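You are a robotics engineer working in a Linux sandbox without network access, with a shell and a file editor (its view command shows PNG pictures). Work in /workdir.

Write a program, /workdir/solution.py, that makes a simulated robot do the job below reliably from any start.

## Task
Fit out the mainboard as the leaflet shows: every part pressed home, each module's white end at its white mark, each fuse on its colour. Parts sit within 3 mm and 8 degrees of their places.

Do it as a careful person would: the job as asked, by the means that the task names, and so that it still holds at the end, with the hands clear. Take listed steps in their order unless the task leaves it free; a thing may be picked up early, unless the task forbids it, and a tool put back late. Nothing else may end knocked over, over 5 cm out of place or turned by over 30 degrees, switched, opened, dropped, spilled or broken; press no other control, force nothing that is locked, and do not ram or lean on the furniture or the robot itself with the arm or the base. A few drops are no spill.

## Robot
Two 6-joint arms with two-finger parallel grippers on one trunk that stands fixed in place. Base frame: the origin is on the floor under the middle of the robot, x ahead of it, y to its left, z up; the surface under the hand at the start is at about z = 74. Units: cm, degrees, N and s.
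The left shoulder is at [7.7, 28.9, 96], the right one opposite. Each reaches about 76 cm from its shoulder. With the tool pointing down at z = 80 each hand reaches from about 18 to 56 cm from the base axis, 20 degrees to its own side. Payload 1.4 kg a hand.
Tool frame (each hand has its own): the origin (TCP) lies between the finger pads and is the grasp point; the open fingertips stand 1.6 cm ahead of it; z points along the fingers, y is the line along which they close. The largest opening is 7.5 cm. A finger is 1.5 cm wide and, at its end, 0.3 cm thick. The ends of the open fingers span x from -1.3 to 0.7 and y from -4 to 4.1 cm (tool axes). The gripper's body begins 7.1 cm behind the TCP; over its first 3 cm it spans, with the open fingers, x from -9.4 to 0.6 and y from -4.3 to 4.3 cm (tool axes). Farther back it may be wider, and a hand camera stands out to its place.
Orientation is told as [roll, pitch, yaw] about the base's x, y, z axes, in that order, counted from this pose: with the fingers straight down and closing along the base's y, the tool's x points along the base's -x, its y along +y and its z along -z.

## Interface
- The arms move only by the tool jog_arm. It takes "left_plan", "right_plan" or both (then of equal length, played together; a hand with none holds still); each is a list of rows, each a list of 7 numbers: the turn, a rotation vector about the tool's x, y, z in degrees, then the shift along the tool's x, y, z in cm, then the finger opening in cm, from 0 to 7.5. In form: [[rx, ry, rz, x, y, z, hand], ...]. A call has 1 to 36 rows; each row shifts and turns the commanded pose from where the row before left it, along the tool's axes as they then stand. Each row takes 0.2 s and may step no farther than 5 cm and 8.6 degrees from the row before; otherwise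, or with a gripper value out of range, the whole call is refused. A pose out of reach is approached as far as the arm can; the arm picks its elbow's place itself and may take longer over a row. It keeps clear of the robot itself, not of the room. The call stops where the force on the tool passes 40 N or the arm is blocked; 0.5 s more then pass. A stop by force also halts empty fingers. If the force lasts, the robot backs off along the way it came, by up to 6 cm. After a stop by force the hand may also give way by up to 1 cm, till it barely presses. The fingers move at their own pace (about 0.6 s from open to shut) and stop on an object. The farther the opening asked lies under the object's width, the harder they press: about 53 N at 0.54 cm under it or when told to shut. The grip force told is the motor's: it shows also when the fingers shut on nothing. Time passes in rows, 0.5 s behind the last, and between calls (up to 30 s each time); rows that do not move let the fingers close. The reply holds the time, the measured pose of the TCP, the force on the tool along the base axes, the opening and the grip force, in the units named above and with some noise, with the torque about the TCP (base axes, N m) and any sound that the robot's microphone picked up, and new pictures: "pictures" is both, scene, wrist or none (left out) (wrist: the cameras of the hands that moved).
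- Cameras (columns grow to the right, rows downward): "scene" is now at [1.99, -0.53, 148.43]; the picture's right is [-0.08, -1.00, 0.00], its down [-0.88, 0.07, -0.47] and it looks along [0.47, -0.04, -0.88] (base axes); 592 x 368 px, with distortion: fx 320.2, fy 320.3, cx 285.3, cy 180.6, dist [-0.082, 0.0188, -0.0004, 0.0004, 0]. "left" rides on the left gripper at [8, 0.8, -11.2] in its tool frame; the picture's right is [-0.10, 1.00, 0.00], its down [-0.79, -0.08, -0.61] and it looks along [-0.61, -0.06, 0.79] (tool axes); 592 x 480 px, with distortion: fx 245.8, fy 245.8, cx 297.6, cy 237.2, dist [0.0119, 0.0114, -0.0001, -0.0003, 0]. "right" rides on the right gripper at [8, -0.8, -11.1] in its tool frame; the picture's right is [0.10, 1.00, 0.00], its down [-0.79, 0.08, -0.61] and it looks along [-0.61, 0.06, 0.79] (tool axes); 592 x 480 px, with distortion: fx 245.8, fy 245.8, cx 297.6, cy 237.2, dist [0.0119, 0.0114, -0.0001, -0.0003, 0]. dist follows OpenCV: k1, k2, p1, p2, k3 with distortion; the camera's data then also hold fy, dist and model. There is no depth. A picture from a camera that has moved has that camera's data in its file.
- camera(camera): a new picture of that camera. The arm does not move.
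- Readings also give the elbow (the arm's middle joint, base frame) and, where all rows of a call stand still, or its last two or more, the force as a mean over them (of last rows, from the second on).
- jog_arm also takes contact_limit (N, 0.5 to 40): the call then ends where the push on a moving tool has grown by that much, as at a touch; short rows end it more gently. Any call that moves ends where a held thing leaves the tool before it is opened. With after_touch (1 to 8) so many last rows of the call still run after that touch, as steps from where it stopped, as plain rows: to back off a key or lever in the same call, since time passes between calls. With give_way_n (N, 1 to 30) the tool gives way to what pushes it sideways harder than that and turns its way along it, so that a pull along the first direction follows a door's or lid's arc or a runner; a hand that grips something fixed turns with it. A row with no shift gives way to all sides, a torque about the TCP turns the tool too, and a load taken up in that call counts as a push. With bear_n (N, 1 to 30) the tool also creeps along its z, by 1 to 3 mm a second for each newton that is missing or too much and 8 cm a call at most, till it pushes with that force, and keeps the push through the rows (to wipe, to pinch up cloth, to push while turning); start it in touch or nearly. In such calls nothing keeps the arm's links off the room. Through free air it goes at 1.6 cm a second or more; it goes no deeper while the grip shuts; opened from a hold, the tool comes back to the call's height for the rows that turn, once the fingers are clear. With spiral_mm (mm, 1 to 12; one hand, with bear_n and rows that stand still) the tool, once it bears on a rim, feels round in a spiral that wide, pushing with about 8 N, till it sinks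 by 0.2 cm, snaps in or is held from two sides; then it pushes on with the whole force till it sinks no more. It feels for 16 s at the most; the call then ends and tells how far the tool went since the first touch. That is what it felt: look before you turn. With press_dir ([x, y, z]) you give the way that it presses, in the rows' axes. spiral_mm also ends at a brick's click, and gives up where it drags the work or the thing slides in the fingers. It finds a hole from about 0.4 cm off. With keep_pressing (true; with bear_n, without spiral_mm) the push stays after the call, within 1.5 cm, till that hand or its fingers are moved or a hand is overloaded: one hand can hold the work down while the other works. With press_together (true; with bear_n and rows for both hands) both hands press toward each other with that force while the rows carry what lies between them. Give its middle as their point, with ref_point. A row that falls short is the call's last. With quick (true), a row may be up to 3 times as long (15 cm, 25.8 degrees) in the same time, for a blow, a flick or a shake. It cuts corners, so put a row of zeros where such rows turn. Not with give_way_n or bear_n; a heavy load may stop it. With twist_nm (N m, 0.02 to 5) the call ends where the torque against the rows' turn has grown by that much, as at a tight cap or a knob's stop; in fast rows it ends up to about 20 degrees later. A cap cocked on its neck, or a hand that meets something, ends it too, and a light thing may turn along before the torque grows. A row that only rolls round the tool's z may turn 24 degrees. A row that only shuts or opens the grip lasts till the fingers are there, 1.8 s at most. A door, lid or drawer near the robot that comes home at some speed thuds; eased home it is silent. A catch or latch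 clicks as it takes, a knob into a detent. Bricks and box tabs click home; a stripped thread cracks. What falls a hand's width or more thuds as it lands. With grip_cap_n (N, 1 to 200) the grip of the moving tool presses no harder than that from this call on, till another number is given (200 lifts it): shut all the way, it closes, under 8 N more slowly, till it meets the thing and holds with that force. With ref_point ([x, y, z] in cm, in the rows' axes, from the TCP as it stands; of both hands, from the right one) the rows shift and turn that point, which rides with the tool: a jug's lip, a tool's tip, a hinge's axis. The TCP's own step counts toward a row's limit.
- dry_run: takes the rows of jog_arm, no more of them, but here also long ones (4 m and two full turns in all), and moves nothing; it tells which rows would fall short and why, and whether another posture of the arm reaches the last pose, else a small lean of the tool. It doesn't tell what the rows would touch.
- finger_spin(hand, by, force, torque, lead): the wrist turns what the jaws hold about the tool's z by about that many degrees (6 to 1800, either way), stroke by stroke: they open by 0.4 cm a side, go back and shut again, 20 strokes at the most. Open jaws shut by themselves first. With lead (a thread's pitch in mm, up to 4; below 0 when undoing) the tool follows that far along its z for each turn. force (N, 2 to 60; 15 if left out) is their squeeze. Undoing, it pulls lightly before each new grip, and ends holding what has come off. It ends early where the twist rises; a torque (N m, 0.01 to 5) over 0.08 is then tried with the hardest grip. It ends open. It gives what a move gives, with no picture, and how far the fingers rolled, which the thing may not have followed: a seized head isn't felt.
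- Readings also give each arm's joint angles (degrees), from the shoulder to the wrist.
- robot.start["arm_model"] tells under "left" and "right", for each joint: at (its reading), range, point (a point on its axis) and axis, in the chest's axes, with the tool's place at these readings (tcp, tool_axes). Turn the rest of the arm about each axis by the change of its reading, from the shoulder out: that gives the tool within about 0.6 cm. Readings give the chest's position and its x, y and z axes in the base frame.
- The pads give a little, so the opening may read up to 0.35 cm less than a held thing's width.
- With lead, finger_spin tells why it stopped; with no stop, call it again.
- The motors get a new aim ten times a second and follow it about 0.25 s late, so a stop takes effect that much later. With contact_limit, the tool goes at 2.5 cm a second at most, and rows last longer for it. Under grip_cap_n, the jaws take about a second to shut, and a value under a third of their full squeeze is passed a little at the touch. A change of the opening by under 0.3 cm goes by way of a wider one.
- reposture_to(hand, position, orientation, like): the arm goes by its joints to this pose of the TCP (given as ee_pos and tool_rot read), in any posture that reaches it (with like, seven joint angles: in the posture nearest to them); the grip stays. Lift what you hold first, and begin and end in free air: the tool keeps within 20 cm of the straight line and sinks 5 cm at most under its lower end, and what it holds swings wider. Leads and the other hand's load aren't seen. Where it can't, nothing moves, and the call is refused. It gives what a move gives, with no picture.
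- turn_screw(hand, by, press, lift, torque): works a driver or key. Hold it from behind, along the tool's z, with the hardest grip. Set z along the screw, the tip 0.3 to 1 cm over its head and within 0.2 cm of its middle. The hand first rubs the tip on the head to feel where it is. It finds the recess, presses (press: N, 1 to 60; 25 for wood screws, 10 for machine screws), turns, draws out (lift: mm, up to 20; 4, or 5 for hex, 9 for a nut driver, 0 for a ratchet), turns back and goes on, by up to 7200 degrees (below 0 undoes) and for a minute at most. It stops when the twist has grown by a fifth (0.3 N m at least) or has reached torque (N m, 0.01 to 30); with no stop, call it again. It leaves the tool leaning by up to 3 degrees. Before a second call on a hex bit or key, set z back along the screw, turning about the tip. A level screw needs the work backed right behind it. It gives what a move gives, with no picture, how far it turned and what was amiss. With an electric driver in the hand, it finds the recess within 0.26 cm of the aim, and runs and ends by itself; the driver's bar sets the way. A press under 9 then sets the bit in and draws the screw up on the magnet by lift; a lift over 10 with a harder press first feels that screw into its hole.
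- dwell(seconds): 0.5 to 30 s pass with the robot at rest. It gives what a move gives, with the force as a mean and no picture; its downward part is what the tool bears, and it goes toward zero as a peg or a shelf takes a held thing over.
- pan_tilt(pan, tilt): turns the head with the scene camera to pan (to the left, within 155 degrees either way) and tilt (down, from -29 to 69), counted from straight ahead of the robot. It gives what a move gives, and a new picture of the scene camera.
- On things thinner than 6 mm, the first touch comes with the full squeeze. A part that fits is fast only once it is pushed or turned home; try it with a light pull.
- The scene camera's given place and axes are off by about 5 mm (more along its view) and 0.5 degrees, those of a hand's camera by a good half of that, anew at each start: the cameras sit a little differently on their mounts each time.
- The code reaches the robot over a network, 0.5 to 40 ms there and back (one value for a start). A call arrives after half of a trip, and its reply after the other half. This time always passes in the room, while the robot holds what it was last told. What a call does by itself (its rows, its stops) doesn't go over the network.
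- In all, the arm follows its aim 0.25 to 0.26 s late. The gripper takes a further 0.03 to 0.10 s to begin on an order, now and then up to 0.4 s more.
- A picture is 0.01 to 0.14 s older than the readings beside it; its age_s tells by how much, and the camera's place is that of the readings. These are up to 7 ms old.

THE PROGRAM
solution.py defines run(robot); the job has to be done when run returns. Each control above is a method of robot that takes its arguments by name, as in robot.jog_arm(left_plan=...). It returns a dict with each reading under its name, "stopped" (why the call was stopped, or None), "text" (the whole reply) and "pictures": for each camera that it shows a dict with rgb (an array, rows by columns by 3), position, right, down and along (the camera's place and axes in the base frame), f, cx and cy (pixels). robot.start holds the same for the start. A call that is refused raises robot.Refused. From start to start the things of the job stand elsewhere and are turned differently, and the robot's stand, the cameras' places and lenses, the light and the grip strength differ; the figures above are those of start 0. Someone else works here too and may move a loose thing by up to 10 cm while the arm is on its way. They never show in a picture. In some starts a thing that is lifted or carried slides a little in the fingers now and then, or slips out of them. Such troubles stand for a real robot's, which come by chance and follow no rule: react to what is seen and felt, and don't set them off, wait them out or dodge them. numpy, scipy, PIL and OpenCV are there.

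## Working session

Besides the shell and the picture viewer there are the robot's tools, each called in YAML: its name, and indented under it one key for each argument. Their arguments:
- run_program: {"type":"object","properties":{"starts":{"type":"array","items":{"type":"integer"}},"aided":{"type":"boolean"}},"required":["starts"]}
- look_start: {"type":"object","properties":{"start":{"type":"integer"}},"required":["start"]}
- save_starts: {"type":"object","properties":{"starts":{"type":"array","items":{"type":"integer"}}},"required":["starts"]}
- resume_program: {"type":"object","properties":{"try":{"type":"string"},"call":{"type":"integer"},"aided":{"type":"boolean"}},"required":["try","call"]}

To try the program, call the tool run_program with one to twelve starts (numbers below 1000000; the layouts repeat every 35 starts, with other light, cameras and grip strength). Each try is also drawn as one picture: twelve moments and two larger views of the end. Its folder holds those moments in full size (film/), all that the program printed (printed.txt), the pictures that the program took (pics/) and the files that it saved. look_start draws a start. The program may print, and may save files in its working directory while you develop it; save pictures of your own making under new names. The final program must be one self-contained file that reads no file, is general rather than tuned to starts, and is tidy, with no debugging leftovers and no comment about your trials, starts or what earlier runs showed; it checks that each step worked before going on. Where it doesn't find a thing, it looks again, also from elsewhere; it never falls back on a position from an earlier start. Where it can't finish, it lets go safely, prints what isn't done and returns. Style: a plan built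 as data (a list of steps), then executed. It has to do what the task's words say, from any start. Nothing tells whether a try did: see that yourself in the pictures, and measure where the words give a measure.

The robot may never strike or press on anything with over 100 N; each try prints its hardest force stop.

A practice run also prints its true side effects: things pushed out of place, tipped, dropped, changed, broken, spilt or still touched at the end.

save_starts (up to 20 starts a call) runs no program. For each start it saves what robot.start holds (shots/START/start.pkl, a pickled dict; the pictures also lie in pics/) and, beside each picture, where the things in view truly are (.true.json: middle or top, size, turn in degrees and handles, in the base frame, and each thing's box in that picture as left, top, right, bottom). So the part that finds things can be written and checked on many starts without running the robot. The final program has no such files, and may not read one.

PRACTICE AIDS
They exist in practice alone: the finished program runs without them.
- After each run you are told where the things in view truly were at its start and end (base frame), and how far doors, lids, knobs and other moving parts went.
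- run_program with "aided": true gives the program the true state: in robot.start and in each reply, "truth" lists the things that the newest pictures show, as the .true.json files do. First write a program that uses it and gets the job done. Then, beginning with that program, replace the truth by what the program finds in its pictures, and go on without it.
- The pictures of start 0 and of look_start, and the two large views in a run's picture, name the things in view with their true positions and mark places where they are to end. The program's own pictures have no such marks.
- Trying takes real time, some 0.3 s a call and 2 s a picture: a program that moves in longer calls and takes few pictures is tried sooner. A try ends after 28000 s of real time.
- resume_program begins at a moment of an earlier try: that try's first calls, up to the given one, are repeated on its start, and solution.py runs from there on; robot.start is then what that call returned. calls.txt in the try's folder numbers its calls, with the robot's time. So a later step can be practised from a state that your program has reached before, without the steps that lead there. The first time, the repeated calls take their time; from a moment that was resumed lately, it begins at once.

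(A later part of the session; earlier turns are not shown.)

View /workdir/v/a.png

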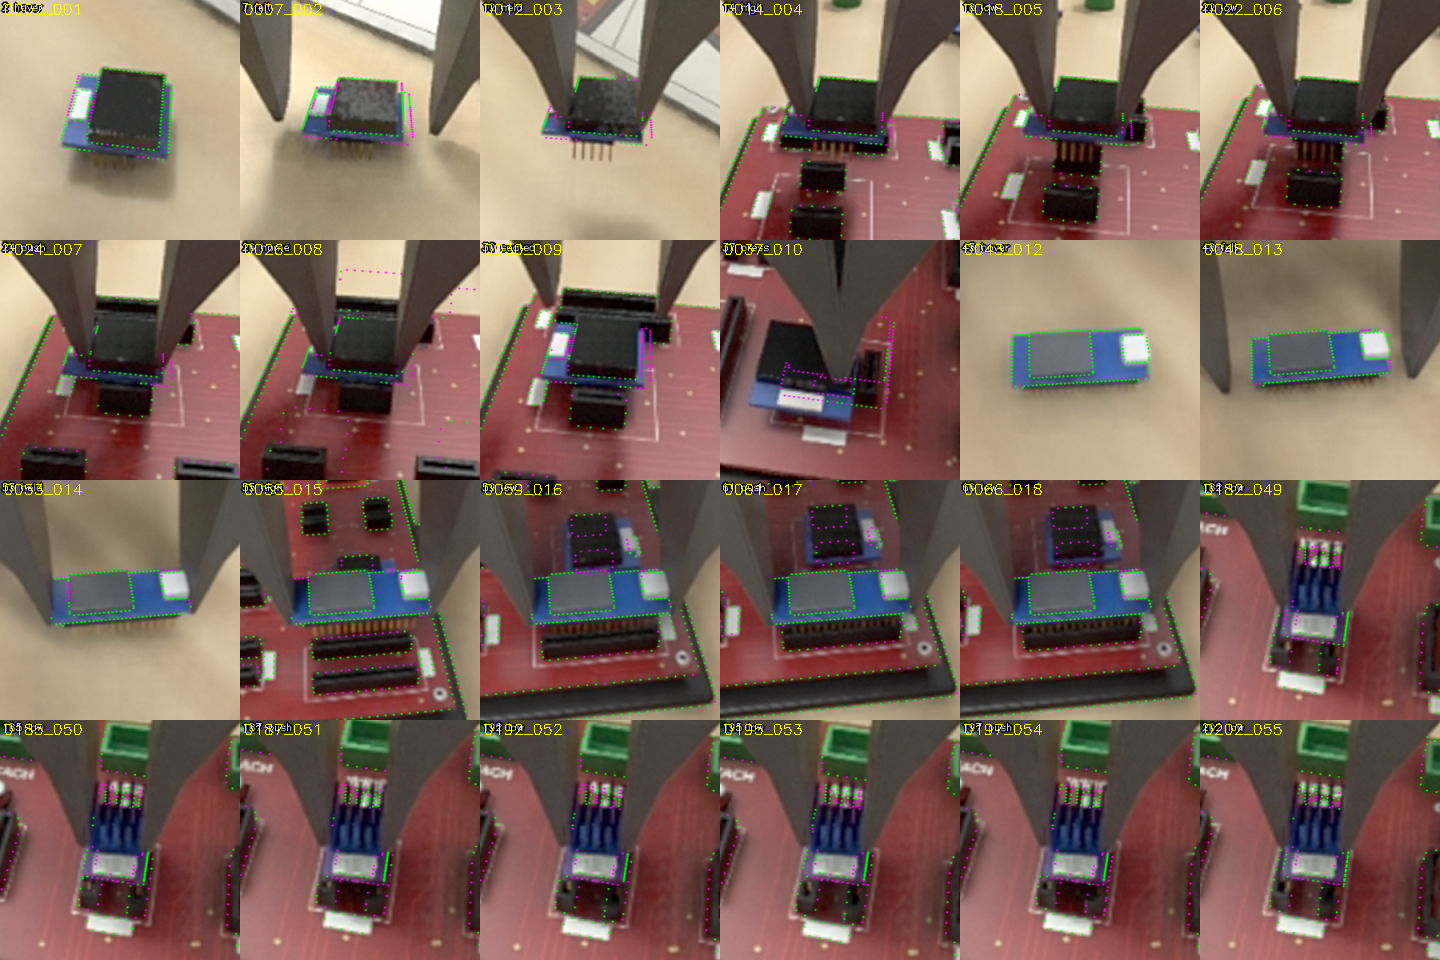

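```bash
cd /workdir; ls; wc -l src/*.py; cat src/s1_geom.py src/s2_shapes.py
```

```text
__pycache__
ba2.pkl
ba2.py
ba3.pkl
ba3.py
boardm.py
build.py
cal2.py
cams0.pkl
dbg.py
dev.py
e1.py
e2.py
e3.py
eng.py
kin.py
mont.py
old
pics
pm.py
runs
shots
sol.py
solution.py
src
start0
t1.pkl
t1.py
t2.py
t3.py
t4.py
t5.py
tools.py
v
vis0.py
   92 src/fit_fn.py
   76 src/s1_geom.py
  171 src/s2_shapes.py
  298 src/s3_vision.py
  231 src/s4_arm.py
  140 src/s5_plan.py
   51 src/s6_bench.py
  214 src/s7_job.py
   50 src/shape_cls.py
 1323 total
"""Fit out the mainboard as its leaflet shows.

The hand cameras find the board and the loose parts by matching box models to the pictures, and
the board doubles as the target on which the arms' joint errors are measured.  Each part is picked
up, set down and gripped anew if no single grip serves both the table and the socket, lined up over
its socket by sight, pressed home and checked.  Lengths are in cm; poses are 4 x 4 matrices.
"""
import itertools
from dataclasses import dataclass, field

import cv2
import numpy as np
from scipy.ndimage import maximum_filter1d
from scipy.optimize import least_squares
from scipy.spatial import ConvexHull
from scipy.spatial.transform import Rotation
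import sys; sys.path.insert(0, '/workdir'); from dbg import P, Rec, snap, dump, true_near, LAST; G = globals()  #D

# ------------------------------------------------------------------------------------- geometry

X, Y, Z = np.eye(3)
TOOL_DOWN = np.diag([-1.0, 1.0, -1.0])
TABLE = 74.0


def turn(vector):
    """The rotation matrix of a rotation vector given in degrees."""
    return cv2.Rodrigues(np.radians(np.asarray(vector, float)))[0]


def turn_of(matrix):
    """The rotation vector, in degrees, of a rotation matrix."""
    return Rotation.from_matrix(matrix[:3, :3]).as_rotvec(degrees=True)


def frame(position=(0, 0, 0), rotation=np.eye(3)):
    pose = np.eye(4)
    pose[:3, :3], pose[:3, 3] = rotation, position
    return pose


def inverse(pose):
    return frame(-pose[:3, 3] @ pose[:3, :3], pose[:3, :3].T)


def carry(pose, points):
    return np.asarray(points, float) @ pose[:3, :3].T + pose[:3, 3]


def shifted(pose, shift):
    return frame(shift) @ pose


def nudge(twist):
    """The pose of a small shift (cm) and turn (degrees), six numbers in all."""
    return frame(twist[:3], turn(twist[3:6]))


def twist_between(a, b):
    """The shift and the turn, along the base's axes, that lead from pose a to pose b."""
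    return np.r_[b[:3, 3] - a[:3, 3], turn_of(b[:3, :3] @ a[:3, :3].T)]


def norm(vectors):
    return np.linalg.norm(vectors, axis=-1)


def unit(vectors):
    return vectors / (norm(vectors)[..., None] + 1e-12)


def squared_up(matrix):
    left, _, right = np.linalg.svd(matrix)
    return left @ right


# --------------------------------------------------------------------------------------- shapes

PALETTE = {
    "table": (185, 160, 120), "black": (27, 25, 24), "finger": (48, 45, 42), "grey": (82, 82, 82),
    "white": (200, 196, 188), "pin": (105, 88, 58), "pcb": (105, 32, 38), "red": (185, 42, 38),
    "yellow": (190, 148, 25), "green": (58, 132, 70), "blue": (34, 62, 138), "sky": (62, 122, 190),
    "purple": (58, 32, 76),
}
PAINT = {name: number for number, name in enumerate(PALETTE)}
COLOURS = np.array(list(PALETTE.values()), float)

CUBE = np.array(list(itertools.product((0, 1), repeat=3)))
CUBE_FACES = [(0, 1, 3, 2), (4, 6, 7, 5), (0, 4, 5, 1), (2, 3, 7, 6), (0, 2, 6, 4), (1, 5, 7, 3)]
CUBE_EDGES = [(a, a | bit) for bit in (4, 2, 1) for a in range(8) if not a & bit]


def box(paint, size, z, at=(0, 0)):
    """A solid of the given length and width, between two heights."""
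    low = np.array([at[0] - size[0] / 2, at[1] - size[1] / 2, z[0]])
    return PAINT[paint], low + CUBE * [size[0], size[1], z[1] - z[0]]


def pair(paint, size, z, spacing, at=(0, 0)):
    return [box(paint, size, z, (at[0], at[1] + side * spacing / 2)) for side in (-1, 1)]


class Shape:
    """A rigid thing made of painted six-sided convex solids."""

    def __init__(self, solids, pitch=0.13):
        self.paints = np.array([paint for paint, _ in solids])
        self.corners = np.array([corners for _, corners in solids])
        self.points = self.corners.reshape(-1, 3)
        self.low, self.high = self.points.min(0), self.points.max(0)
        self.middle, self.radius = (self.low + self.high) / 2, norm(self.high - self.low) / 2
        self.faces = self.corners[:, CUBE_FACES]
        normals = unit(np.cross(self.faces[:, :, 2] - self.faces[:, :, 0], self.faces[:, :, 3] - self.faces[:, :, 1]))
        outward = self.faces.mean(2) - self.corners.mean(1)[:, None]
        self.normals = normals * np.sign((normals * outward).sum(2))[..., None]
        self.offsets = np.einsum("sfk,sck->sfc", self.normals, self.corners).max(2)
        spots, ways = [], []
        for a, b in self.corners[:, CUBE_EDGES].reshape(-1, 2, 3):
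            length = norm(b - a)
            if length > 0.18:
                count = max(1, round((length - 0.12) / pitch))
                spots += [a + unit(b - a) * (0.06 + (length - 0.12) * (k + 0.5) / count) for k in range(count)]
                ways += [unit(b - a)] * count
        self.edge_points, self.edge_ways = np.array(spots), np.array(ways)

    def cast(self, eye, rays):
        """How many ray lengths from the eye each ray meets the shape, and on which paint."""
        reach, paint = np.full(len(rays), np.inf), np.zeros(len(rays), int)
        near = norm(np.cross(unit(rays), self.middle - eye)) < self.radius
        slope = self.normals.transpose(1, 0, 2).astype("f4") @ rays[near].T.astype("f4") + np.float32(1e-12)
        steps = (self.offsets - self.normals @ eye).T[..., None].astype("f4") / slope
        enter = np.where(slope < 0, steps, -np.inf).max(0)
        enter[(enter > np.where(slope > 0, steps, np.inf).min(0)) | (enter < 0)] = np.inf
        reach[near], paint[near] = enter.min(0), self.paints[enter.argmin(0)]
        return reach, paint


# A finger's cross-sections along the tool's z: z, least x, most x, inner y and outer y past half the opening.
FINGER = [(1.6, -0.72, 0.56, 0.0, 0.26), (-1.18, -2.96, 0.63, 0.06, 0.7),
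          (-4.0, -5.63, 0.6, 0.27, 1.91), (-6.5, -8.5, 0.6, 0.27, 2.6)]
FINGERTIPS = np.array([[-0.72, 0, 1.6], [0.56, 0, 1.6]])
PALM = Shape([box("finger", (10.6, 15.0), (-11.0, -6.0), (-4.3, 0))], pitch=20)
HAND = Shape([box("finger", (10.0, 9.0), (-11.0, -7.1), (-4.4, 0)), box("finger", (7.0, 7.0), (-19.0, -11.0), (-4.4, 0)),
              box("finger", (2.8, 3.0), (-13.5, -10.3), (8.6, 0)), box("finger", (7.0, 2.0), (-12.8, -11.2), (4.0, 0))], pitch=1.5)


def fingers(gap, pitch=0.13):
    return Shape([(PAINT["finger"], np.array([[ends[k][1 + i], side * (gap / 2 + ends[k][3 + j]), ends[k][0]]
                                              for i, j, k in CUBE]))
                  for side in (-1, 1) for ends in zip(FINGER, FINGER[1:])], pitch)


# The board's frame lies on the table under its middle: x toward the green sockets, y along their row.
DECK = 1.35
AXES_Y = (8.0, 4.0, 0.0, -4.0, -8.0)
FUSE_Y = {"red": -4.4, "blue": -6.7, "yellow": -9.0}
RELAY_X = (-2.3, -5.6)


def board_solids():
    def strips(length, spacing, at):
        return pair("black", (length, 0.48), (DECK, DECK + 0.77), spacing, at)

    def mark(paint, size, at):
        return box(paint, size, (DECK, DECK + 0.01), at)

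    solids = [box("black", (15.55, 22.15), (0, 0.42)), box("pcb", (14.4, 21.0), (DECK - 0.16, DECK)),
              *[box("black", (2.4, 2.4), (0, 0.17), (x, 0)) for x in (-8.8, 8.8)],
              *strips(3.94, 1.55, (-4.0, 8.5)), mark("white", (0.43, 1.22), (-6.5, 8.5)),
              *strips(1.44, 2.2, (-4.2, 4.3)), mark("white", (0.43, 1.22), (-6.0, 4.3))]
    for y in AXES_Y:
        solids += [box("green", (1.23, 2.2), (DECK, DECK + 1.0), (5.55, y)),
                   *strips(2.24, 1.3, (1.2, y)), mark("white", (0.43, 1.22), (-0.245, y))]
    for x in RELAY_X:
        solids += strips(1.34, 1.2, (x, -0.5))
    for colour, y in FUSE_Y.items():
        solids += [mark(colour, (2.9, 1.6), (-4.0, y)), box("black", (1.94, 0.64), (DECK, DECK + 0.8), (-4.0, y))]
    return solids


BOARD = Shape(board_solids(), pitch=0.3)
RACK = Shape([box("white", (3.4, 9.6), (0, 0.4)), *[box("white", (1.94, 0.64), (0.4, 1.15), (0, y)) for y in (-3, 0, 3)]], 0.3)


@dataclass(eq=False)
class Kind:
    """A sort of part.  Its frame lies under its middle, at the tips of its pins, and is parallel
    to the board's once it is seated; a module's white end is its -x end."""
    name: str
    shape: Shape
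    hue: str          # the paint that gives it away
    keyed: bool       # whether it has a white end that must face the mark
    rim: float        # height of its socket's rim over the table
    depth: float      # how far it sinks into the socket
    grip: tuple       # the point to take between the pads
    widths: tuple     # its size along x and y at that point
    lowest: float     # how far down the fingertips reach when they take it upright


def fuse(colour):
    return Kind(f"{colour} fuse", Shape([
        box(colour, (1.9, 0.6), (1.7, 1.9)), box(colour, (1.82, 0.42), (0.63, 1.7)),
        *[box("white", (0.51, 0.08), (0, 0.63), (x, 0)) for x in (-0.46, 0.46)]]),
        colour, False, DECK + 0.8, 0.63, (0, 0, 1.6), (1.9, 0.6), 0.75)


SCREEN = Kind("screen module", Shape([
    box("blue", (2.8, 2.8), (0.84, 1.0)), box("black", (1.86, 2.55), (1.0, 1.4), (0.21, 0)),
    box("white", (0.4, 1.05), (1.0, 1.15), (-1.09, 0)), *pair("pin", (1.05, 0.1), (0, 0.84), 2.2)]),
    "blue", True, DECK + 0.77, 0.6, (0, 0, 0.92), (2.8, 2.8), 0.45)
PROCESSOR = Kind("processor module", Shape([
    box("blue", (4.4, 1.78), (0.84, 1.0)), box("grey", (2.0, 1.45), (1.0, 1.32), (0.62, 0)),
    box("white", (0.78, 0.78), (1.0, 1.4), (-1.83, 0)), *pair("black", (3.74, 0.25), (0.6, 0.84), 1.52),
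    *pair("pin", (3.6, 0.1), (0, 0.6), 1.52)]),
    "blue", True, DECK + 0.77, 0.6, (0, 0, 0.92), (4.4, 1.78), 0.45)
DRIVER = Kind("driver module", Shape([
    box("purple", (2.05, 1.5), (0.88, 1.04)), box("blue", (1.23, 1.24), (1.04, 1.32), (0.26, 0)),
    *[box("blue", (1.23, 0.1), (1.32, 2.26), (0.26, 0.285 * k)) for k in range(-2, 3)],
    box("white", (0.45, 0.92), (1.04, 1.22), (-0.73, 0)), *pair("black", (1.96, 0.23), (0.62, 0.88), 1.27),
    *pair("pin", (1.85, 0.1), (0, 0.62), 1.27)]),
    "blue", True, DECK + 0.77, 0.6, (0.2, 0, 1.65), (1.23, 1.24), 1.35)
RELAY = Kind("relay", Shape([box("sky", (1.5, 1.9), (0.58, 2.15)), *pair("pin", (1.0, 0.1), (0, 0.58), 1.2)]),
             "sky", False, DECK + 0.77, 0.58, (0, 0, 1.4), (1.5, 1.9), 0.9)
PLUG = Kind("terminal plug", Shape([box("green", (1.27, 2.1), (0.83, 2.0)), box("green", (0.9, 1.83), (0, 0.83))]),
            "green", False, DECK + 1.0, 0.83, (0, 0, 1.45), (1.27, 2.1), 1.05)
FUSES = {colour: fuse(colour) for colour in FUSE_Y}
KINDS = [SCREEN, PROCESSOR, DRIVER, RELAY, PLUG, *FUSES.values()]


def resting_poses(shape):
    """The poses, over the origin of a level surface, in which a shape lies firmly; upright first."""
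    volumes = np.prod(shape.corners[:, 7] - shape.corners[:, 0], axis=1)
    weight_centre = volumes @ shape.corners.mean(1) / volumes.sum()
    poses = []
    for plane in np.unique(ConvexHull(shape.points).equations.round(5), axis=0):
        rotation = Rotation.align_vectors([-Z], [plane[:3]])[0].as_matrix()
        points = (shape.points - weight_centre) @ rotation.T
        foot = points[points[:, 2] < points[:, 2].min() + 1e-3, :2]
        if -ConvexHull(foot).equations[:, 2].max() > 0.2 * -points[:, 2].min():
            pose = frame(-(rotation @ shape.middle), rotation)
            poses.append(shifted(pose, -Z * carry(pose, shape.points)[:, 2].min()))
    return sorted(poses, key=lambda pose: -pose[2, 2])


RESTS = {kind: resting_poses(kind.shape) for kind in KINDS}
```

```bash
cd /workdir; cat src/s3_vision.py
```

```text
# --------------------------------------------------------------------------------------- vision

def tint(rgb):
    """Colours as two log ratios and a log brightness, scaled by how much each varies on one surface."""
    red, green, blue = np.moveaxis(np.log(np.asarray(rgb, float) + 10), -1, 0)
    return np.stack([(red - green) / 0.085, (blue - green) / 0.11, (red + green + blue) / 3 / 0.22], -1)


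def likeness_table():
    """For every colour of a 64-step cube, how well each paint explains it, in shade or in glare."""
    cube = tint(np.stack(np.meshgrid(*[np.arange(2, 256, 4)] * 3, indexing="ij"), -1)).astype("f4")
    table = np.zeros((*cube.shape[:3], len(COLOURS)), "f4")
    for name, paint in PAINT.items():
        glares = (0, 25) if name in ("table", "white") else (0, 10, 22) if name in ("black", "finger") else (0, 12, 28, 50, 80)
        shades = (0.6, 0.8, 1.0, 1.3) if name == "white" else (0.3, 0.42, 0.56, 0.75, 1.0, 1.3)
        looks = tint([np.minimum(COLOURS[paint] * shade + glare * shade ** 0.5, 255) for shade in shades for glare in glares])
        distance = np.min([((cube - look.astype("f4")) ** 2).sum(-1) for look in looks], 0)
        table[..., paint] = 1 / (1 + (distance / 4) ** 2)
    return table


LIKENESS = likeness_table()


class View:
    """A picture without its lens distortion and colour cast, and where it was taken from."""

    def __init__(self, picture, pose, hand=()):
        self.pose, self.own_hand = pose, [(shape, inverse(pose) @ its_pose) for shape, its_pose in hand]
        self.f, self.centre = picture["f"], np.array([picture["cx"], picture["cy"]])
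        self.size = np.array(picture["rgb"].shape[1::-1])
        lens = np.array([[self.f, 0, picture["cx"]], [0, picture.get("fy", self.f), picture["cy"]], [0, 0, 1]])
        ideal = np.array([[self.f, 0, picture["cx"]], [0, self.f, picture["cy"]], [0, 0, 1]])
        maps = cv2.initUndistortRectifyMap(lens, np.array(picture.get("dist", [0] * 5), float), None, ideal,
                                           tuple(self.size), cv2.CV_32FC1)
        self.rgb = cv2.remap(picture["rgb"].astype("f4"), *maps, cv2.INTER_CUBIC, None, cv2.BORDER_REPLICATE)
        self.covered = np.zeros(self.rgb.shape[:2], "u1")
        for shape, its_pose in hand:
            for corners in shape.corners:
                cv2.fillConvexPoly(self.covered, self.outline(carry(its_pose, corners)), 1)
        self.covered = cv2.dilate(self.covered, np.ones((7, 7))) > 0
        self.balance()

    def balance(self):
        """Scale the colours so that the bare table has its usual one."""
        red, green, blue = self.rgb[::4, ::4].transpose(2, 0, 1)
        woody = (red > 0.95 * green) & (red < 1.5 * green) & (blue < 0.87 * red) & (blue > 0.42 * green) & (green > 45)
        woody &= ~self.covered[::4, ::4]
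        if woody.sum() > 200:
            self.rgb *= (COLOURS[PAINT["table"]] / np.median(self.rgb[::4, ::4][woody], 0)).astype("f4")

    @property
    def hand(self):
        return [(shape, self.pose @ pose) for shape, pose in self.own_hand]

    @property
    def eye(self):
        return self.pose[:3, 3]

    def project(self, points):
        local = (np.asarray(points, float) - self.eye) @ self.pose[:3, :3]
        return self.centre + self.f * local[..., :2] / np.maximum(local[..., 2:], 0.2), local[..., 2]

    def outline(self, points):
        return cv2.convexHull(self.project(points)[0].round().astype("i4"))

    def rays(self, pixels):
        flat = (np.asarray(pixels, float) - self.centre) / self.f
        return np.concatenate([flat, np.ones_like(flat[..., :1])], -1) @ self.pose[:3, :3].T

    def on_level(self, pixels, height):
        """Where the rays of some pixels come down to a height."""
        rays = self.rays(pixels)
        return self.eye + rays * (height - self.eye[2]) / np.minimum(rays[..., 2:], -1e-3)

    def holds(self, pixels, margin=4):
        return ((pixels > margin) & (pixels < self.size - 1 - margin)).all(-1)

    def sees(self, points, margin=4):
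        """Whether points are in the picture and not behind the hand."""
        pixels, depth = self.project(points)
        columns, rows = np.moveaxis(np.clip(pixels, 0, self.size - 1).astype(int), -1, 0)
        return self.holds(pixels, margin) & (depth > 2) & ~self.covered[rows, columns]

    def likeness(self, pixels):
        """How well each paint explains the colours at a grid of pixels; nothing where they are hidden."""
        grid = np.asarray(pixels, "f4")
        rgb = cv2.remap(self.rgb, grid, None, cv2.INTER_LINEAR)
        shown = cv2.remap((~self.covered).astype("u1"), grid, None, cv2.INTER_NEAREST)
        return LIKENESS[tuple(np.moveaxis(np.clip(rgb // 4, 0, 63).astype(int), -1, 0))] * shown[..., None]


def cast(things, eye, rays):
    """Like Shape.cast for a list of (shape, pose); what hits none of them sees the table."""
    reach, paint = np.full(len(rays), np.inf), np.full(len(rays), PAINT["table"])
    for shape, pose in things:
        its_reach, its_paint = shape.cast(carry(inverse(pose), eye), rays @ pose[:3, :3])
        paint = np.where(its_reach < reach, its_paint, paint)
        reach = np.minimum(reach, its_reach)
    return reach, paint


@dataclass
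class Edges:
    """Where a picture shows the edges of a model, measured across each edge in pixels."""
    index: np.ndarray
    offset: np.ndarray
    weight: np.ndarray
    slopes: np.ndarray  # the offset that each part of a twist of the model, and a blur bias, explains


def find_edges(view, shape, pose, others, search):
    """Look up to `search` pixels to either side of each visible edge for its change of colour."""
    things, eye = [(shape, pose), *others, *view.hand], view.eye
    points = carry(pose, shape.edge_points)
    pixels, depth = view.project(points)
    index = np.flatnonzero(view.holds(pixels) & (depth > 2))
    index = index[cast(things, eye, points[index] - eye)[0] > 1 - 0.01 / depth[index]]
    rays = points[index] - eye
    across = np.cross(unit(rays), shape.edge_ways[index] @ pose[:3, :3].T)
    aside = unit(across) * depth[index, None] / view.f
    sides = cast(things, eye, np.vstack([rays + k * aside for k in (-1.1, -0.03, 0.03, 1.1)]))[1].reshape(4, -1)
    keep = (sides[0] == sides[1]) & (sides[2] == sides[3]) & (sides[0] != sides[3]) & (norm(across) > 0.3)
    keep &= (sides != PAINT["pin"]).all(0)
    index, across, sides = index[keep], unit(across[keep]), sides[:, keep]
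    if not len(index):
        return Edges(index, np.zeros(0), np.zeros(0), np.zeros((0, 7)))
    gradient = (across @ view.pose[:3, :3])[:, :2]
    normal = unit(gradient)
    steps = np.arange(-search - 1.5, search + 1.51, 0.5)
    profile = 0
    for along in (-0.8, 0, 0.8):
        grid = (pixels[index] + along * normal[:, ::-1] * [1, -1])[:, None] + steps[:, None] * normal[:, None]
        profile = profile + cv2.remap(view.rgb, grid.astype("f4"), None, cv2.INTER_CUBIC, None, cv2.BORDER_REPLICATE) / 3
    expected = unit(COLOURS[sides[3]] - COLOURS[sides[0]])
    change = profile[:, 4:] - profile[:, :-4]
    response = (change * expected[:, None]).sum(2)
    inner, steps = response[:, 1:-1], steps[3:-3]
    peaks = (inner >= response[:, :-2]) & (inner > response[:, 2:]) & (inner > 6)
    merit = peaks * np.abs(inner) ** 1.5 / (norm(change)[:, 1:-1] + 1e-6) * np.exp(-0.5 * (steps / search) ** 2)
    best, rows = merit.argmax(1), np.arange(len(index))
    before, peak, after = (response[rows, best + k] for k in range(3))
    found = merit.max(1) > 0
    offset = found * (steps[best] + 0.25 * (before - after) / np.minimum(before - 2 * peak + after, -1e-6))
    push = across @ pose[:3, :3] * (view.f / depth[index] / norm(gradient))[:, None]
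    lever = np.radians(np.cross(shape.edge_points[index] - shape.middle, push))
    return Edges(index, offset, found * np.clip(peak / 30, 0, 1), np.c_[push, lever, expected.sum(1) / 3 ** 0.5])


@dataclass
class Fit:
    pose: np.ndarray
    share: float  # of the edge points in sight, the share that lies on an edge of the picture
    count: int
    spread: np.ndarray = None  # covariance of a twist about the shape's middle, in its own axes


def fit(shape, pose, views, others=(), slack=None, searches=(4, 3, 2, 2), expected=None):
    """Move a shape until its edges lie on those in the views.

    `slack` is the covariance (or the six deviations) of a twist about the shape's middle, along
    the base's axes, by which the result may plausibly differ from the `expected` pose.
    """
    slack = np.array([2, 2, 2, 10, 10, 10.0]) if slack is None else np.asarray(slack, float)
    slack = np.diag(slack ** 2) if slack.ndim == 1 else slack
    centre = frame(shape.middle)
    expected = (pose if expected is None else expected) @ centre
    for search in searches:
        found = [find_edges(view, shape, pose, others, search) for view in views]
        offset, weight, slopes = (np.concatenate([getattr(e, k) for e in found]) for k in ("offset", "weight", "slopes"))
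        axes = np.kron(np.eye(2), pose[:3, :3])
        prior = np.diag([0.0] * 6 + [1 / 0.2 ** 2])
        prior[:6, :6] = axes.T @ np.linalg.inv(slack) @ axes
        pull = prior @ np.r_[twist_between(pose @ centre, expected) @ axes, 0]
        step = np.zeros(7)
        for scale in np.maximum(search / np.array([1.5, 2, 3, 4, 5, 6, 6]), 0.4):
            trust = weight / (1 + ((offset - slopes @ step) / scale) ** 2) / (1.5 * scale) ** 2
            information = slopes.T @ (slopes * trust[:, None]) + prior
            step = np.linalg.solve(information, slopes.T @ (trust * offset) + pull)
        pose = pose @ centre @ nudge(step) @ inverse(centre)
    good = (weight > 0) & (np.abs(offset - slopes @ step) < 0.7)
    return Fit(pose, good.sum() / max(len(good), 1), good.sum(), np.linalg.inv(information)[:6, :6])


class Patch:
    """A piece of a view, on a coarse grid, in which poses of shapes are tried out by their colours."""

    def __init__(self, view, points, reach, others=(), cells=34):
        self.view = view
        pixels, depth = view.project(points)
        low, high = np.maximum(pixels.min(0), -40), np.minimum(pixels.max(0), view.size + 40)
        self.stride = max(0.8, np.sqrt(np.prod(np.maximum(high - low, 8))) / cells)
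        self.margin = int(np.ceil(reach * view.f / max(depth.mean(), 5) / self.stride))
        counts = np.maximum((high - low) // self.stride, 2) + 2 * self.margin + 1
        grid = low + self.stride * (np.stack(np.meshgrid(*map(np.arange, counts)), -1) - self.margin)
        self.inner = (slice(self.margin, -self.margin),) * 2
        self.rays = view.rays(grid[self.inner])
        self.likeness = view.likeness(grid)
        self.shown = (self.likeness.sum(2) > 0).astype("f4")
        reach, behind = cast(others, view.eye, view.rays(grid).reshape(-1, 3))
        plain = np.take_along_axis(self.likeness, behind.reshape(*grid.shape[:2], 1), 2)[..., 0]
        self.plain = np.maximum(plain, self.likeness[..., PAINT["table"]])

    def paints(self, shape, pose):
        return cast([(shape, pose)], self.view.eye, self.rays.reshape(-1, 3))[1].reshape(self.rays.shape[:2])

    def slide(self, shape, pose, weights=None):
        """Slide a pose sideways to where it best explains the patch; give its merit and the new pose."""
        paints = self.paints(shape, pose)
        merit = np.zeros((2 * self.margin + 1,) * 2, "f4")
        for paint in set(np.unique(paints)) - {PAINT["table"], PAINT["pin"]}:
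            gain = (self.likeness[..., paint] - self.plain) * (weights or {}).get(paint, 1)
            merit += cv2.matchTemplate(gain, (paints == paint).astype("f4"), cv2.TM_CCORR)
        _, best, _, where = cv2.minMaxLoc(merit)
        middle = carry(pose, shape.middle)
        pixel = self.view.project(middle)[0] + (np.array(where) - self.margin) * self.stride
        return best * self.stride ** 2, shifted(pose, self.view.on_level(pixel, middle[2]) - middle)

    def agreement(self, shape, pose, hue):
        """From 0 to 1: how well a pose's colours match the patch, with none of its hue left over around it."""
        paints = self.paints(shape, pose)
        likeness, plain, shown = self.likeness[self.inner], self.plain[self.inner], self.shown[self.inner]
        body = (paints != PAINT["table"]) & (paints != PAINT["pin"])
        weight = np.where(paints == PAINT["white"], 2, 1) * body * shown
        matched = np.take_along_axis(likeness, paints[..., None], 2)[..., 0]
        width = max(2, round(0.22 * np.sqrt(body.sum())))
        ring = cv2.dilate(body.astype("u1"), np.ones((2 * width + 1,) * 2)) > cv2.dilate(body.astype("u1"), np.ones((3, 3)))
        spill = (ring * np.clip(likeness[..., PAINT[hue]] - plain, 0, 1)).sum()
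        return (weight * matched).sum() / (weight.sum() + 1.5 * spill + 0.5 * (body * (1 - shown)).sum() + 1)


def spun(pose, shape, angle):
    """A pose turned about the vertical through the shape's middle."""
    middle = carry(pose, shape.middle)
    return frame(middle, turn(Z * angle)) @ frame(-middle) @ pose


def locate_board(view, pose, reach, angles=(0,), others=()):
    """Fit the board in a view from a guess that may be `reach` cm off."""
    accents = {PAINT[name]: 4 for name in ("green", "blue", "yellow", "red", "white")}
    patch = Patch(view, carry(pose, BOARD.points), reach, cells=110)
    _, pose = max((patch.slide(BOARD, spun(pose, BOARD, angle), accents) for angle in angles), key=lambda m: m[0])
    slack = [2, 2, 1, 4, 4, 5] if view.own_hand else [2, 2, 0.3, 0.3, 0.3, 6]
    return fit(BOARD, pose, [view], others, slack, (10, 8, 6, 4, 3, 2, 2) if view.own_hand else (4, 3, 2, 2))


@dataclass(eq=False)
class Part:
    kind: Kind
    pose: np.ndarray
    quality: float = 1.0

    @property
    def middle(self):
        return carry(self.pose, self.kind.shape.middle)

    @property
    def thing(self):
        return self.kind.shape, self.pose


def identify(view, spot, level, kinds, others=(), reach=1.0, toppled=False):
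    """The part that best explains what a view shows around a spot on a level surface, or None."""
    half = max(kind.shape.radius for kind in kinds) + 0.2
    foot = np.array([spot[0], spot[1], level])
    patch = Patch(view, foot + (CUBE - [0.5, 0.5, 0]) * [1.7 * half, 1.7 * half, 2.2], reach, others)
    guesses = []
    for kind in kinds:
        rests = RESTS[kind] if toppled or kind in FUSES.values() else RESTS[kind][:1]
        for rest in rests:
            symmetric = not kind.keyed and abs(rest[2, 2]) > 0.99
            if kind.keyed or rest[2, 0] + rest[2, 1] > -1e-3:
                for angle in range(0, 180 if symmetric else 360, 15):
                    pose = frame(foot, turn(Z * angle)) @ rest
                    guesses.append((*patch.slide(kind.shape, pose, {PAINT["white"]: 2}), kind))
    guesses.sort(key=lambda guess: -guess[0])
    tried, best = [], None
    for merit, pose, kind in guesses:
        if merit < 0.7 * guesses[0][0] or merit <= 0 or len(tried) == 6:
            break
        if any(kind is other and norm(turn_of(inverse(pose) @ its_pose)) < 20 for other, its_pose in tried):
            continue
        tried.append((kind, pose))
        found = fit(kind.shape, pose, [view], others, [0.6, 0.6, 0.15, 1, 1, 10], (4, 3, 2))
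        part = Part(kind, found.pose)
        part.quality = judge(view, part, found, others)
        if best is None or part.quality > best.quality:
            best = part
    return best


def judge(view, part, found, others=()):
    """From 0 to 1: how well a fitted part agrees with a view in its edges and in its colours."""
    shape = part.kind.shape
    patch = Patch(view, carry(part.pose, shape.middle + (shape.high - shape.low + 1) * (CUBE - 0.5)), 0.01, others, 44)
    return float(np.sqrt(patch.agreement(shape, part.pose, part.kind.hue) * found.share * min(1, found.count / 15)))
```

```bash
cd /workdir; cat src/s4_arm.py
```

```text
# ----------------------------------------------------------------------------------------- arms

JOINTS = [0, 1, 3, 4, 5, 6]
SQUARE = np.array([0, 0, 90, 90, 90, 0.0])  # the posture in which every joint lies along a base axis
WIDEST = 7.5


class Trouble(Exception):
    """Something did not go as planned."""


class Stopped(Trouble):
    """A move ended early."""


class Linkage:
    """An arm's geometry: a turret, three joints in one upright plane, and two more at the wrist."""

    def __init__(self, model, chest):
        self.at, self.limits = np.array(model["at"])[JOINTS], np.array(model["range"])[JOINTS]
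        self.points = carry(chest, np.array(model["point"])[JOINTS])
        self.axes = unit(np.array(model["axis"])[JOINTS]) @ chest[:3, :3].T
        self.end = chest @ frame(model["tcp"], squared_up(np.array(model["tool_axes"]).T))
        (self.points, self.axes, self.end), self.at = self.chain(SQUARE), SQUARE
        self.wrist = np.r_[self.points[5, :2], self.points[4, 2]]

    def chain(self, angles):
        """Each joint's point and axis, and the tool's pose."""
        pose, points, axes = np.eye(4), [], []
        for point, axis, change in zip(self.points, self.axes, angles - self.at):
            points.append(carry(pose, point))
            axes.append(pose[:3, :3] @ axis)
            pose = pose @ frame(point, turn(axis * change)) @ frame(-point)
        return np.array(points), np.array(axes), pose @ self.end

    def solve(self, poses):
        """The joint angles for one tool pose or a stack of them; the arm is stretched for one too far."""
        def flat(vector):
            return vector[0] + 1j * vector[2]

        rotation = poses[..., :3, :3] @ self.end[:3, :3].T
        out = poses[..., :3, 3] + rotation @ (self.wrist - self.end[:3, 3]) - self.points[0]
        heading = np.arctan2(out[..., 1], out[..., 0])
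        cos, sin = np.cos(heading), np.sin(heading)
        pitch = np.arctan2(cos * rotation[..., 0, 2] + sin * rotation[..., 1, 2], rotation[..., 2, 2])
        side = cos[..., None] * rotation[..., 1, :] - sin[..., None] * rotation[..., 0, :]
        roll, spin = -np.arcsin(np.clip(side[..., 2], -1, 1)), np.arctan2(side[..., 0], side[..., 1])
        upper, fore = flat(self.points[2] - self.points[1]), flat(self.points[3] - self.points[2])
        span = (norm(out[..., :2]) + 1j * out[..., 2] + flat(self.points[0] - self.points[1])
                + flat(self.points[3] - self.wrist) * np.exp(-1j * pitch))
        fold = (abs(span) ** 2 - abs(upper) ** 2 - abs(fore) ** 2) / (2 * abs(upper * fore))
        elbow = np.angle(fore / upper) + np.arccos(np.clip(fold, -1, 1))
        shoulder = np.angle((upper + fore * np.exp(-1j * elbow)) / span)
        signs = np.sign((self.axes * [Z, Y, Y, Y, X, Z]).sum(1))
        return SQUARE + signs * np.degrees(np.stack([heading, shoulder, elbow, pitch - shoulder - elbow, roll, spin], -1))


def camera_pose(picture):
    return frame(picture["position"], squared_up(np.array([picture["right"], picture["down"], picture["along"]]).T))


def between(a, b, shift, angle):
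    """Evenly spaced poses from just after a up to b, at most `shift` cm and `angle` degrees apart."""
    twist = twist_between(a, b)
    count = int(max(norm(twist[:3]) / shift, norm(twist[3:]) / angle)) + 1
    return [frame(a[:3, 3] + twist[:3] * k / count, turn(twist[3:] * k / count) @ a[:3, :3]) for k in range(1, count + 1)]


class Arm:
    """One arm.  Poses given to it and told by it are true ones: its readings are corrected by `errors`."""

    # Six joint offsets, the wrist's sag per 10 cm of overhang, and a twist between flange and fingers.
    USUAL_ERRORS = np.array([0, 0, 0, 0, 0, 0, 0.7, 0, 0, 0, 0, 0, 0])
    ERROR_SPREAD = np.array([3, 3, 3, 3, 3, 3, 0.3, 0.1, 0.1, 0.1, 0.3, 0.3, 0.3])
    STIFFNESS = np.array([80, 80, 80, 12, 12, 12.0])  # of the joints, in N m a radian

    def __init__(self, robot, side):
        self.robot, self.side, start = robot, side, robot.start
        self.linkage = Linkage(start["arm_model"][side], frame(start["chest position"], np.array(start["chest axes"]).T))
        self.errors, self.opening = self.USUAL_ERRORS, WIDEST
        self.note(start)
        self.aim = self.read
        self.mount = self.given_mount = inverse(self.read) @ camera_pose(start["pictures"][side])

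    def note(self, reply):
        rotation = Rotation.from_euler("xyz", reply[f"{self.side}_tool_rot"], degrees=True).as_matrix()
        self.read = frame(reply[f"{self.side}_ee_pos"], rotation @ TOOL_DOWN)
        self.gap, self.lift = reply[f"{self.side}_finger_gap"], reply[f"{self.side}_ft_force"][2]

    @property
    def tool(self):
        return self.corrected(self.read, self.errors)

    def corrected(self, read, errors):
        """The true pose of the tool for a pose as it is read."""
        angles = self.linkage.solve(read)
        points, axes, ideal = self.linkage.chain(angles)
        overhang = np.cross(carry(ideal, (-3, 0, -9)) - points[3], -Z) @ axes[3] / 10
        true = self.linkage.chain(angles + errors[:6] + np.eye(6)[3] * errors[6] * overhang)[2]
        return true @ inverse(ideal) @ read @ nudge(errors[7:])

    def angles(self, poses):
        """The joint readings, near enough, at true poses."""
        return self.linkage.solve(poses) - self.errors[:6]

    def as_read(self, pose):
        """The reading at which the tool has a true pose."""
        read = self.linkage.chain(self.angles(pose))[2]
        for _ in range(2):
            read = pose @ inverse(self.corrected(read, self.errors)) @ read
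        return read

    def ease(self, poses):
        """About how many degrees the arm keeps from its joints' limits, full stretch and the trunk."""
        angles, limits = self.angles(poses), self.linkage.limits
        room = np.minimum(angles - limits[:, 0], limits[:, 1] - angles).min(-1)
        rear = (poses @ np.array([[9, -4.4, -4.4], [0, 0, 0], [-12, -17, -24], [1, 1, 1]]))[..., :2, :]
        trunk = np.hypot(rear[..., 0, :], np.maximum(abs(rear[..., 1, :]) - 30, 0)).min(-1)
        return np.minimum.reduce([room - 6, (angles[..., 2] - 28) / 2, (trunk - 18) * 3])

    def follow(self, path, rest=0):
        """Lead the commanded pose through poses that are given as read."""
        steps = [inverse(a) @ b for a, b in zip([self.aim, *path], path)] + [np.eye(4)] * rest
        rows = [[*map(float, turn_of(step)), *map(float, step[:3, 3]), float(self.opening)] for step in steps]
        for first in range(0, len(rows), 36):
            reply = self.robot.jog_arm(**{f"{self.side}_plan": rows[first:first + 36]}, pictures="none")
            self.note(reply)
            if reply["stopped"]:
                self.aim = self.read
                raise Stopped(reply["stopped"])
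        self.aim = [self.aim, *path][-1]

    def move(self, *poses, pace=1.5, rest=0):
        """Go through true poses in straight lines, at most `pace` cm a row."""
        path = [self.aim]
        for pose in poses:
            path += between(path[-1], self.as_read(pose), pace, 8.0)
        self.follow(path[1:], rest)

    def settle(self, pose, within, tries=3):
        """In free air, move to a pose and make up for what the soft joints fall short of it."""
        for _ in range(tries):
            self.aim = self.read
            twist = twist_between(self.tool, pose)
            if norm(twist[:3] * [1, 1, 0.6]) < within and norm(twist[3:]) < 1 + 5 * within:
                return
            self.move(pose, pace=1.0)
        self.aim = self.read

    def bear(self, pose, force, rest=1):
        """Move to a pose, then wind the soft joints up so that the fingertips push down with `force` N."""
        read = self.as_read(pose)
        angles = self.linkage.solve(read)
        points, axes, tool = self.linkage.chain(angles)
        torques = np.cross(axes, carry(tool, (0, 0, 1.2)) - points) @ (-Z * force) / 100
        wound = self.linkage.chain(angles + np.degrees(torques / self.STIFFNESS))[2] @ inverse(tool) @ read
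        approach = [self.aim] + (between(self.aim, read, 0.4, 3) if self.aim[2, 3] > read[2, 3] else [])
        self.follow(approach[1:] + between(approach[-1], wound, norm(wound[:3, 3] - approach[-1][:3, 3]) / 2.5 + 0.01, 4), rest)

    def relax(self):
        """Stop pushing, and stay."""
        self.follow(between(self.aim, self.read, 2.5, 6))

    def touch_down(self, pose):
        """Go down to a pose at which something should bear the hand, and on until it does."""
        for depth in (0.15, 0.6, 1.1):
            self.bear(shifted(pose, -Z * depth), 7)
            P('touch', depth, self.lift, twist_between(pose, self.tool))  #D
            if self.lift > 3.8:
                return self.relax()
        raise Trouble("nothing is where the table should be")

    def set_opening(self, opening):
        self.opening = float(np.clip(opening, 0, WIDEST))
        self.follow([], rest=1)

    def route(self, pose):
        """The true poses by which evenly turning joints would take the tool to a pose."""
        first, last = self.angles(self.tool), self.angles(pose)
        shares = np.linspace(0, 1, int(abs(last - first).max() / 3) + 2)
        return [self.linkage.chain(first + share * (last - first) + self.errors[:6])[2] for share in shares]

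    def picture(self):
        picture = self.robot.camera(camera=self.side)["pictures"][self.side]
        self.read = camera_pose(picture) @ inverse(self.given_mount)
        return picture

    def look(self):
        return self.view(self.picture())

    def view(self, picture):
        tool = self.tool
        return View(picture, tool @ self.mount, [(fingers(self.gap), tool), (PALM, tool)])

    def find_fingers(self, pictures):
        """Correct the camera's place on the hand by where it sees the wide open fingers."""
        shape = fingers(WIDEST)
        near_tips = shape.edge_points[:, 2] > -4
        shape.edge_points, shape.edge_ways = shape.edge_points[near_tips], shape.edge_ways[near_tips]
        views = [View(picture, self.mount) for picture in pictures]
        found = fit(shape, np.eye(4), views, slack=[0.3, 0.3, 0.3, 0.15, 0.15, 0.15], searches=(7, 5, 3, 2, 2))
        self.mount = inverse(found.pose) @ self.mount
        return found


def calibrate(arms, rough, sightings):
    """Fit the arms' errors, and the board's pose from a rough one, to a list of sightings of the board.

    A sighting holds the arm, its reading and the board's pose in its camera's frame.
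    """
    count = len(Arm.USUAL_ERRORS)

    def board_pose(values):
        return frame(values[:3], turn(Z * values[3]))

    def misfit(values):
        errors = dict(zip(arms, values[4:].reshape(-1, count)))
        terms = [(values[:4] - guess[:4]) / [1, 1, 0.2, 0.6]]
        terms += [(errors[arm] - Arm.USUAL_ERRORS) / Arm.ERROR_SPREAD for arm in arms]
        for arm, read, seen in sightings:
            board = arm.corrected(read, errors[arm]) @ arm.mount @ seen
            terms.append(twist_between(board, board_pose(values)) / ([0.12] * 3 + [0.25] * 3))
        return np.concatenate(terms)

    guess = np.r_[rough[:3, 3], turn_of(rough)[2], np.concatenate([arm.errors for arm in arms])]
    values = least_squares(misfit, guess, loss="soft_l1", ftol=1e-5).x
    for arm, errors in zip(arms, values[4:].reshape(-1, count)):
        arm.errors = errors
    return board_pose(values)
```

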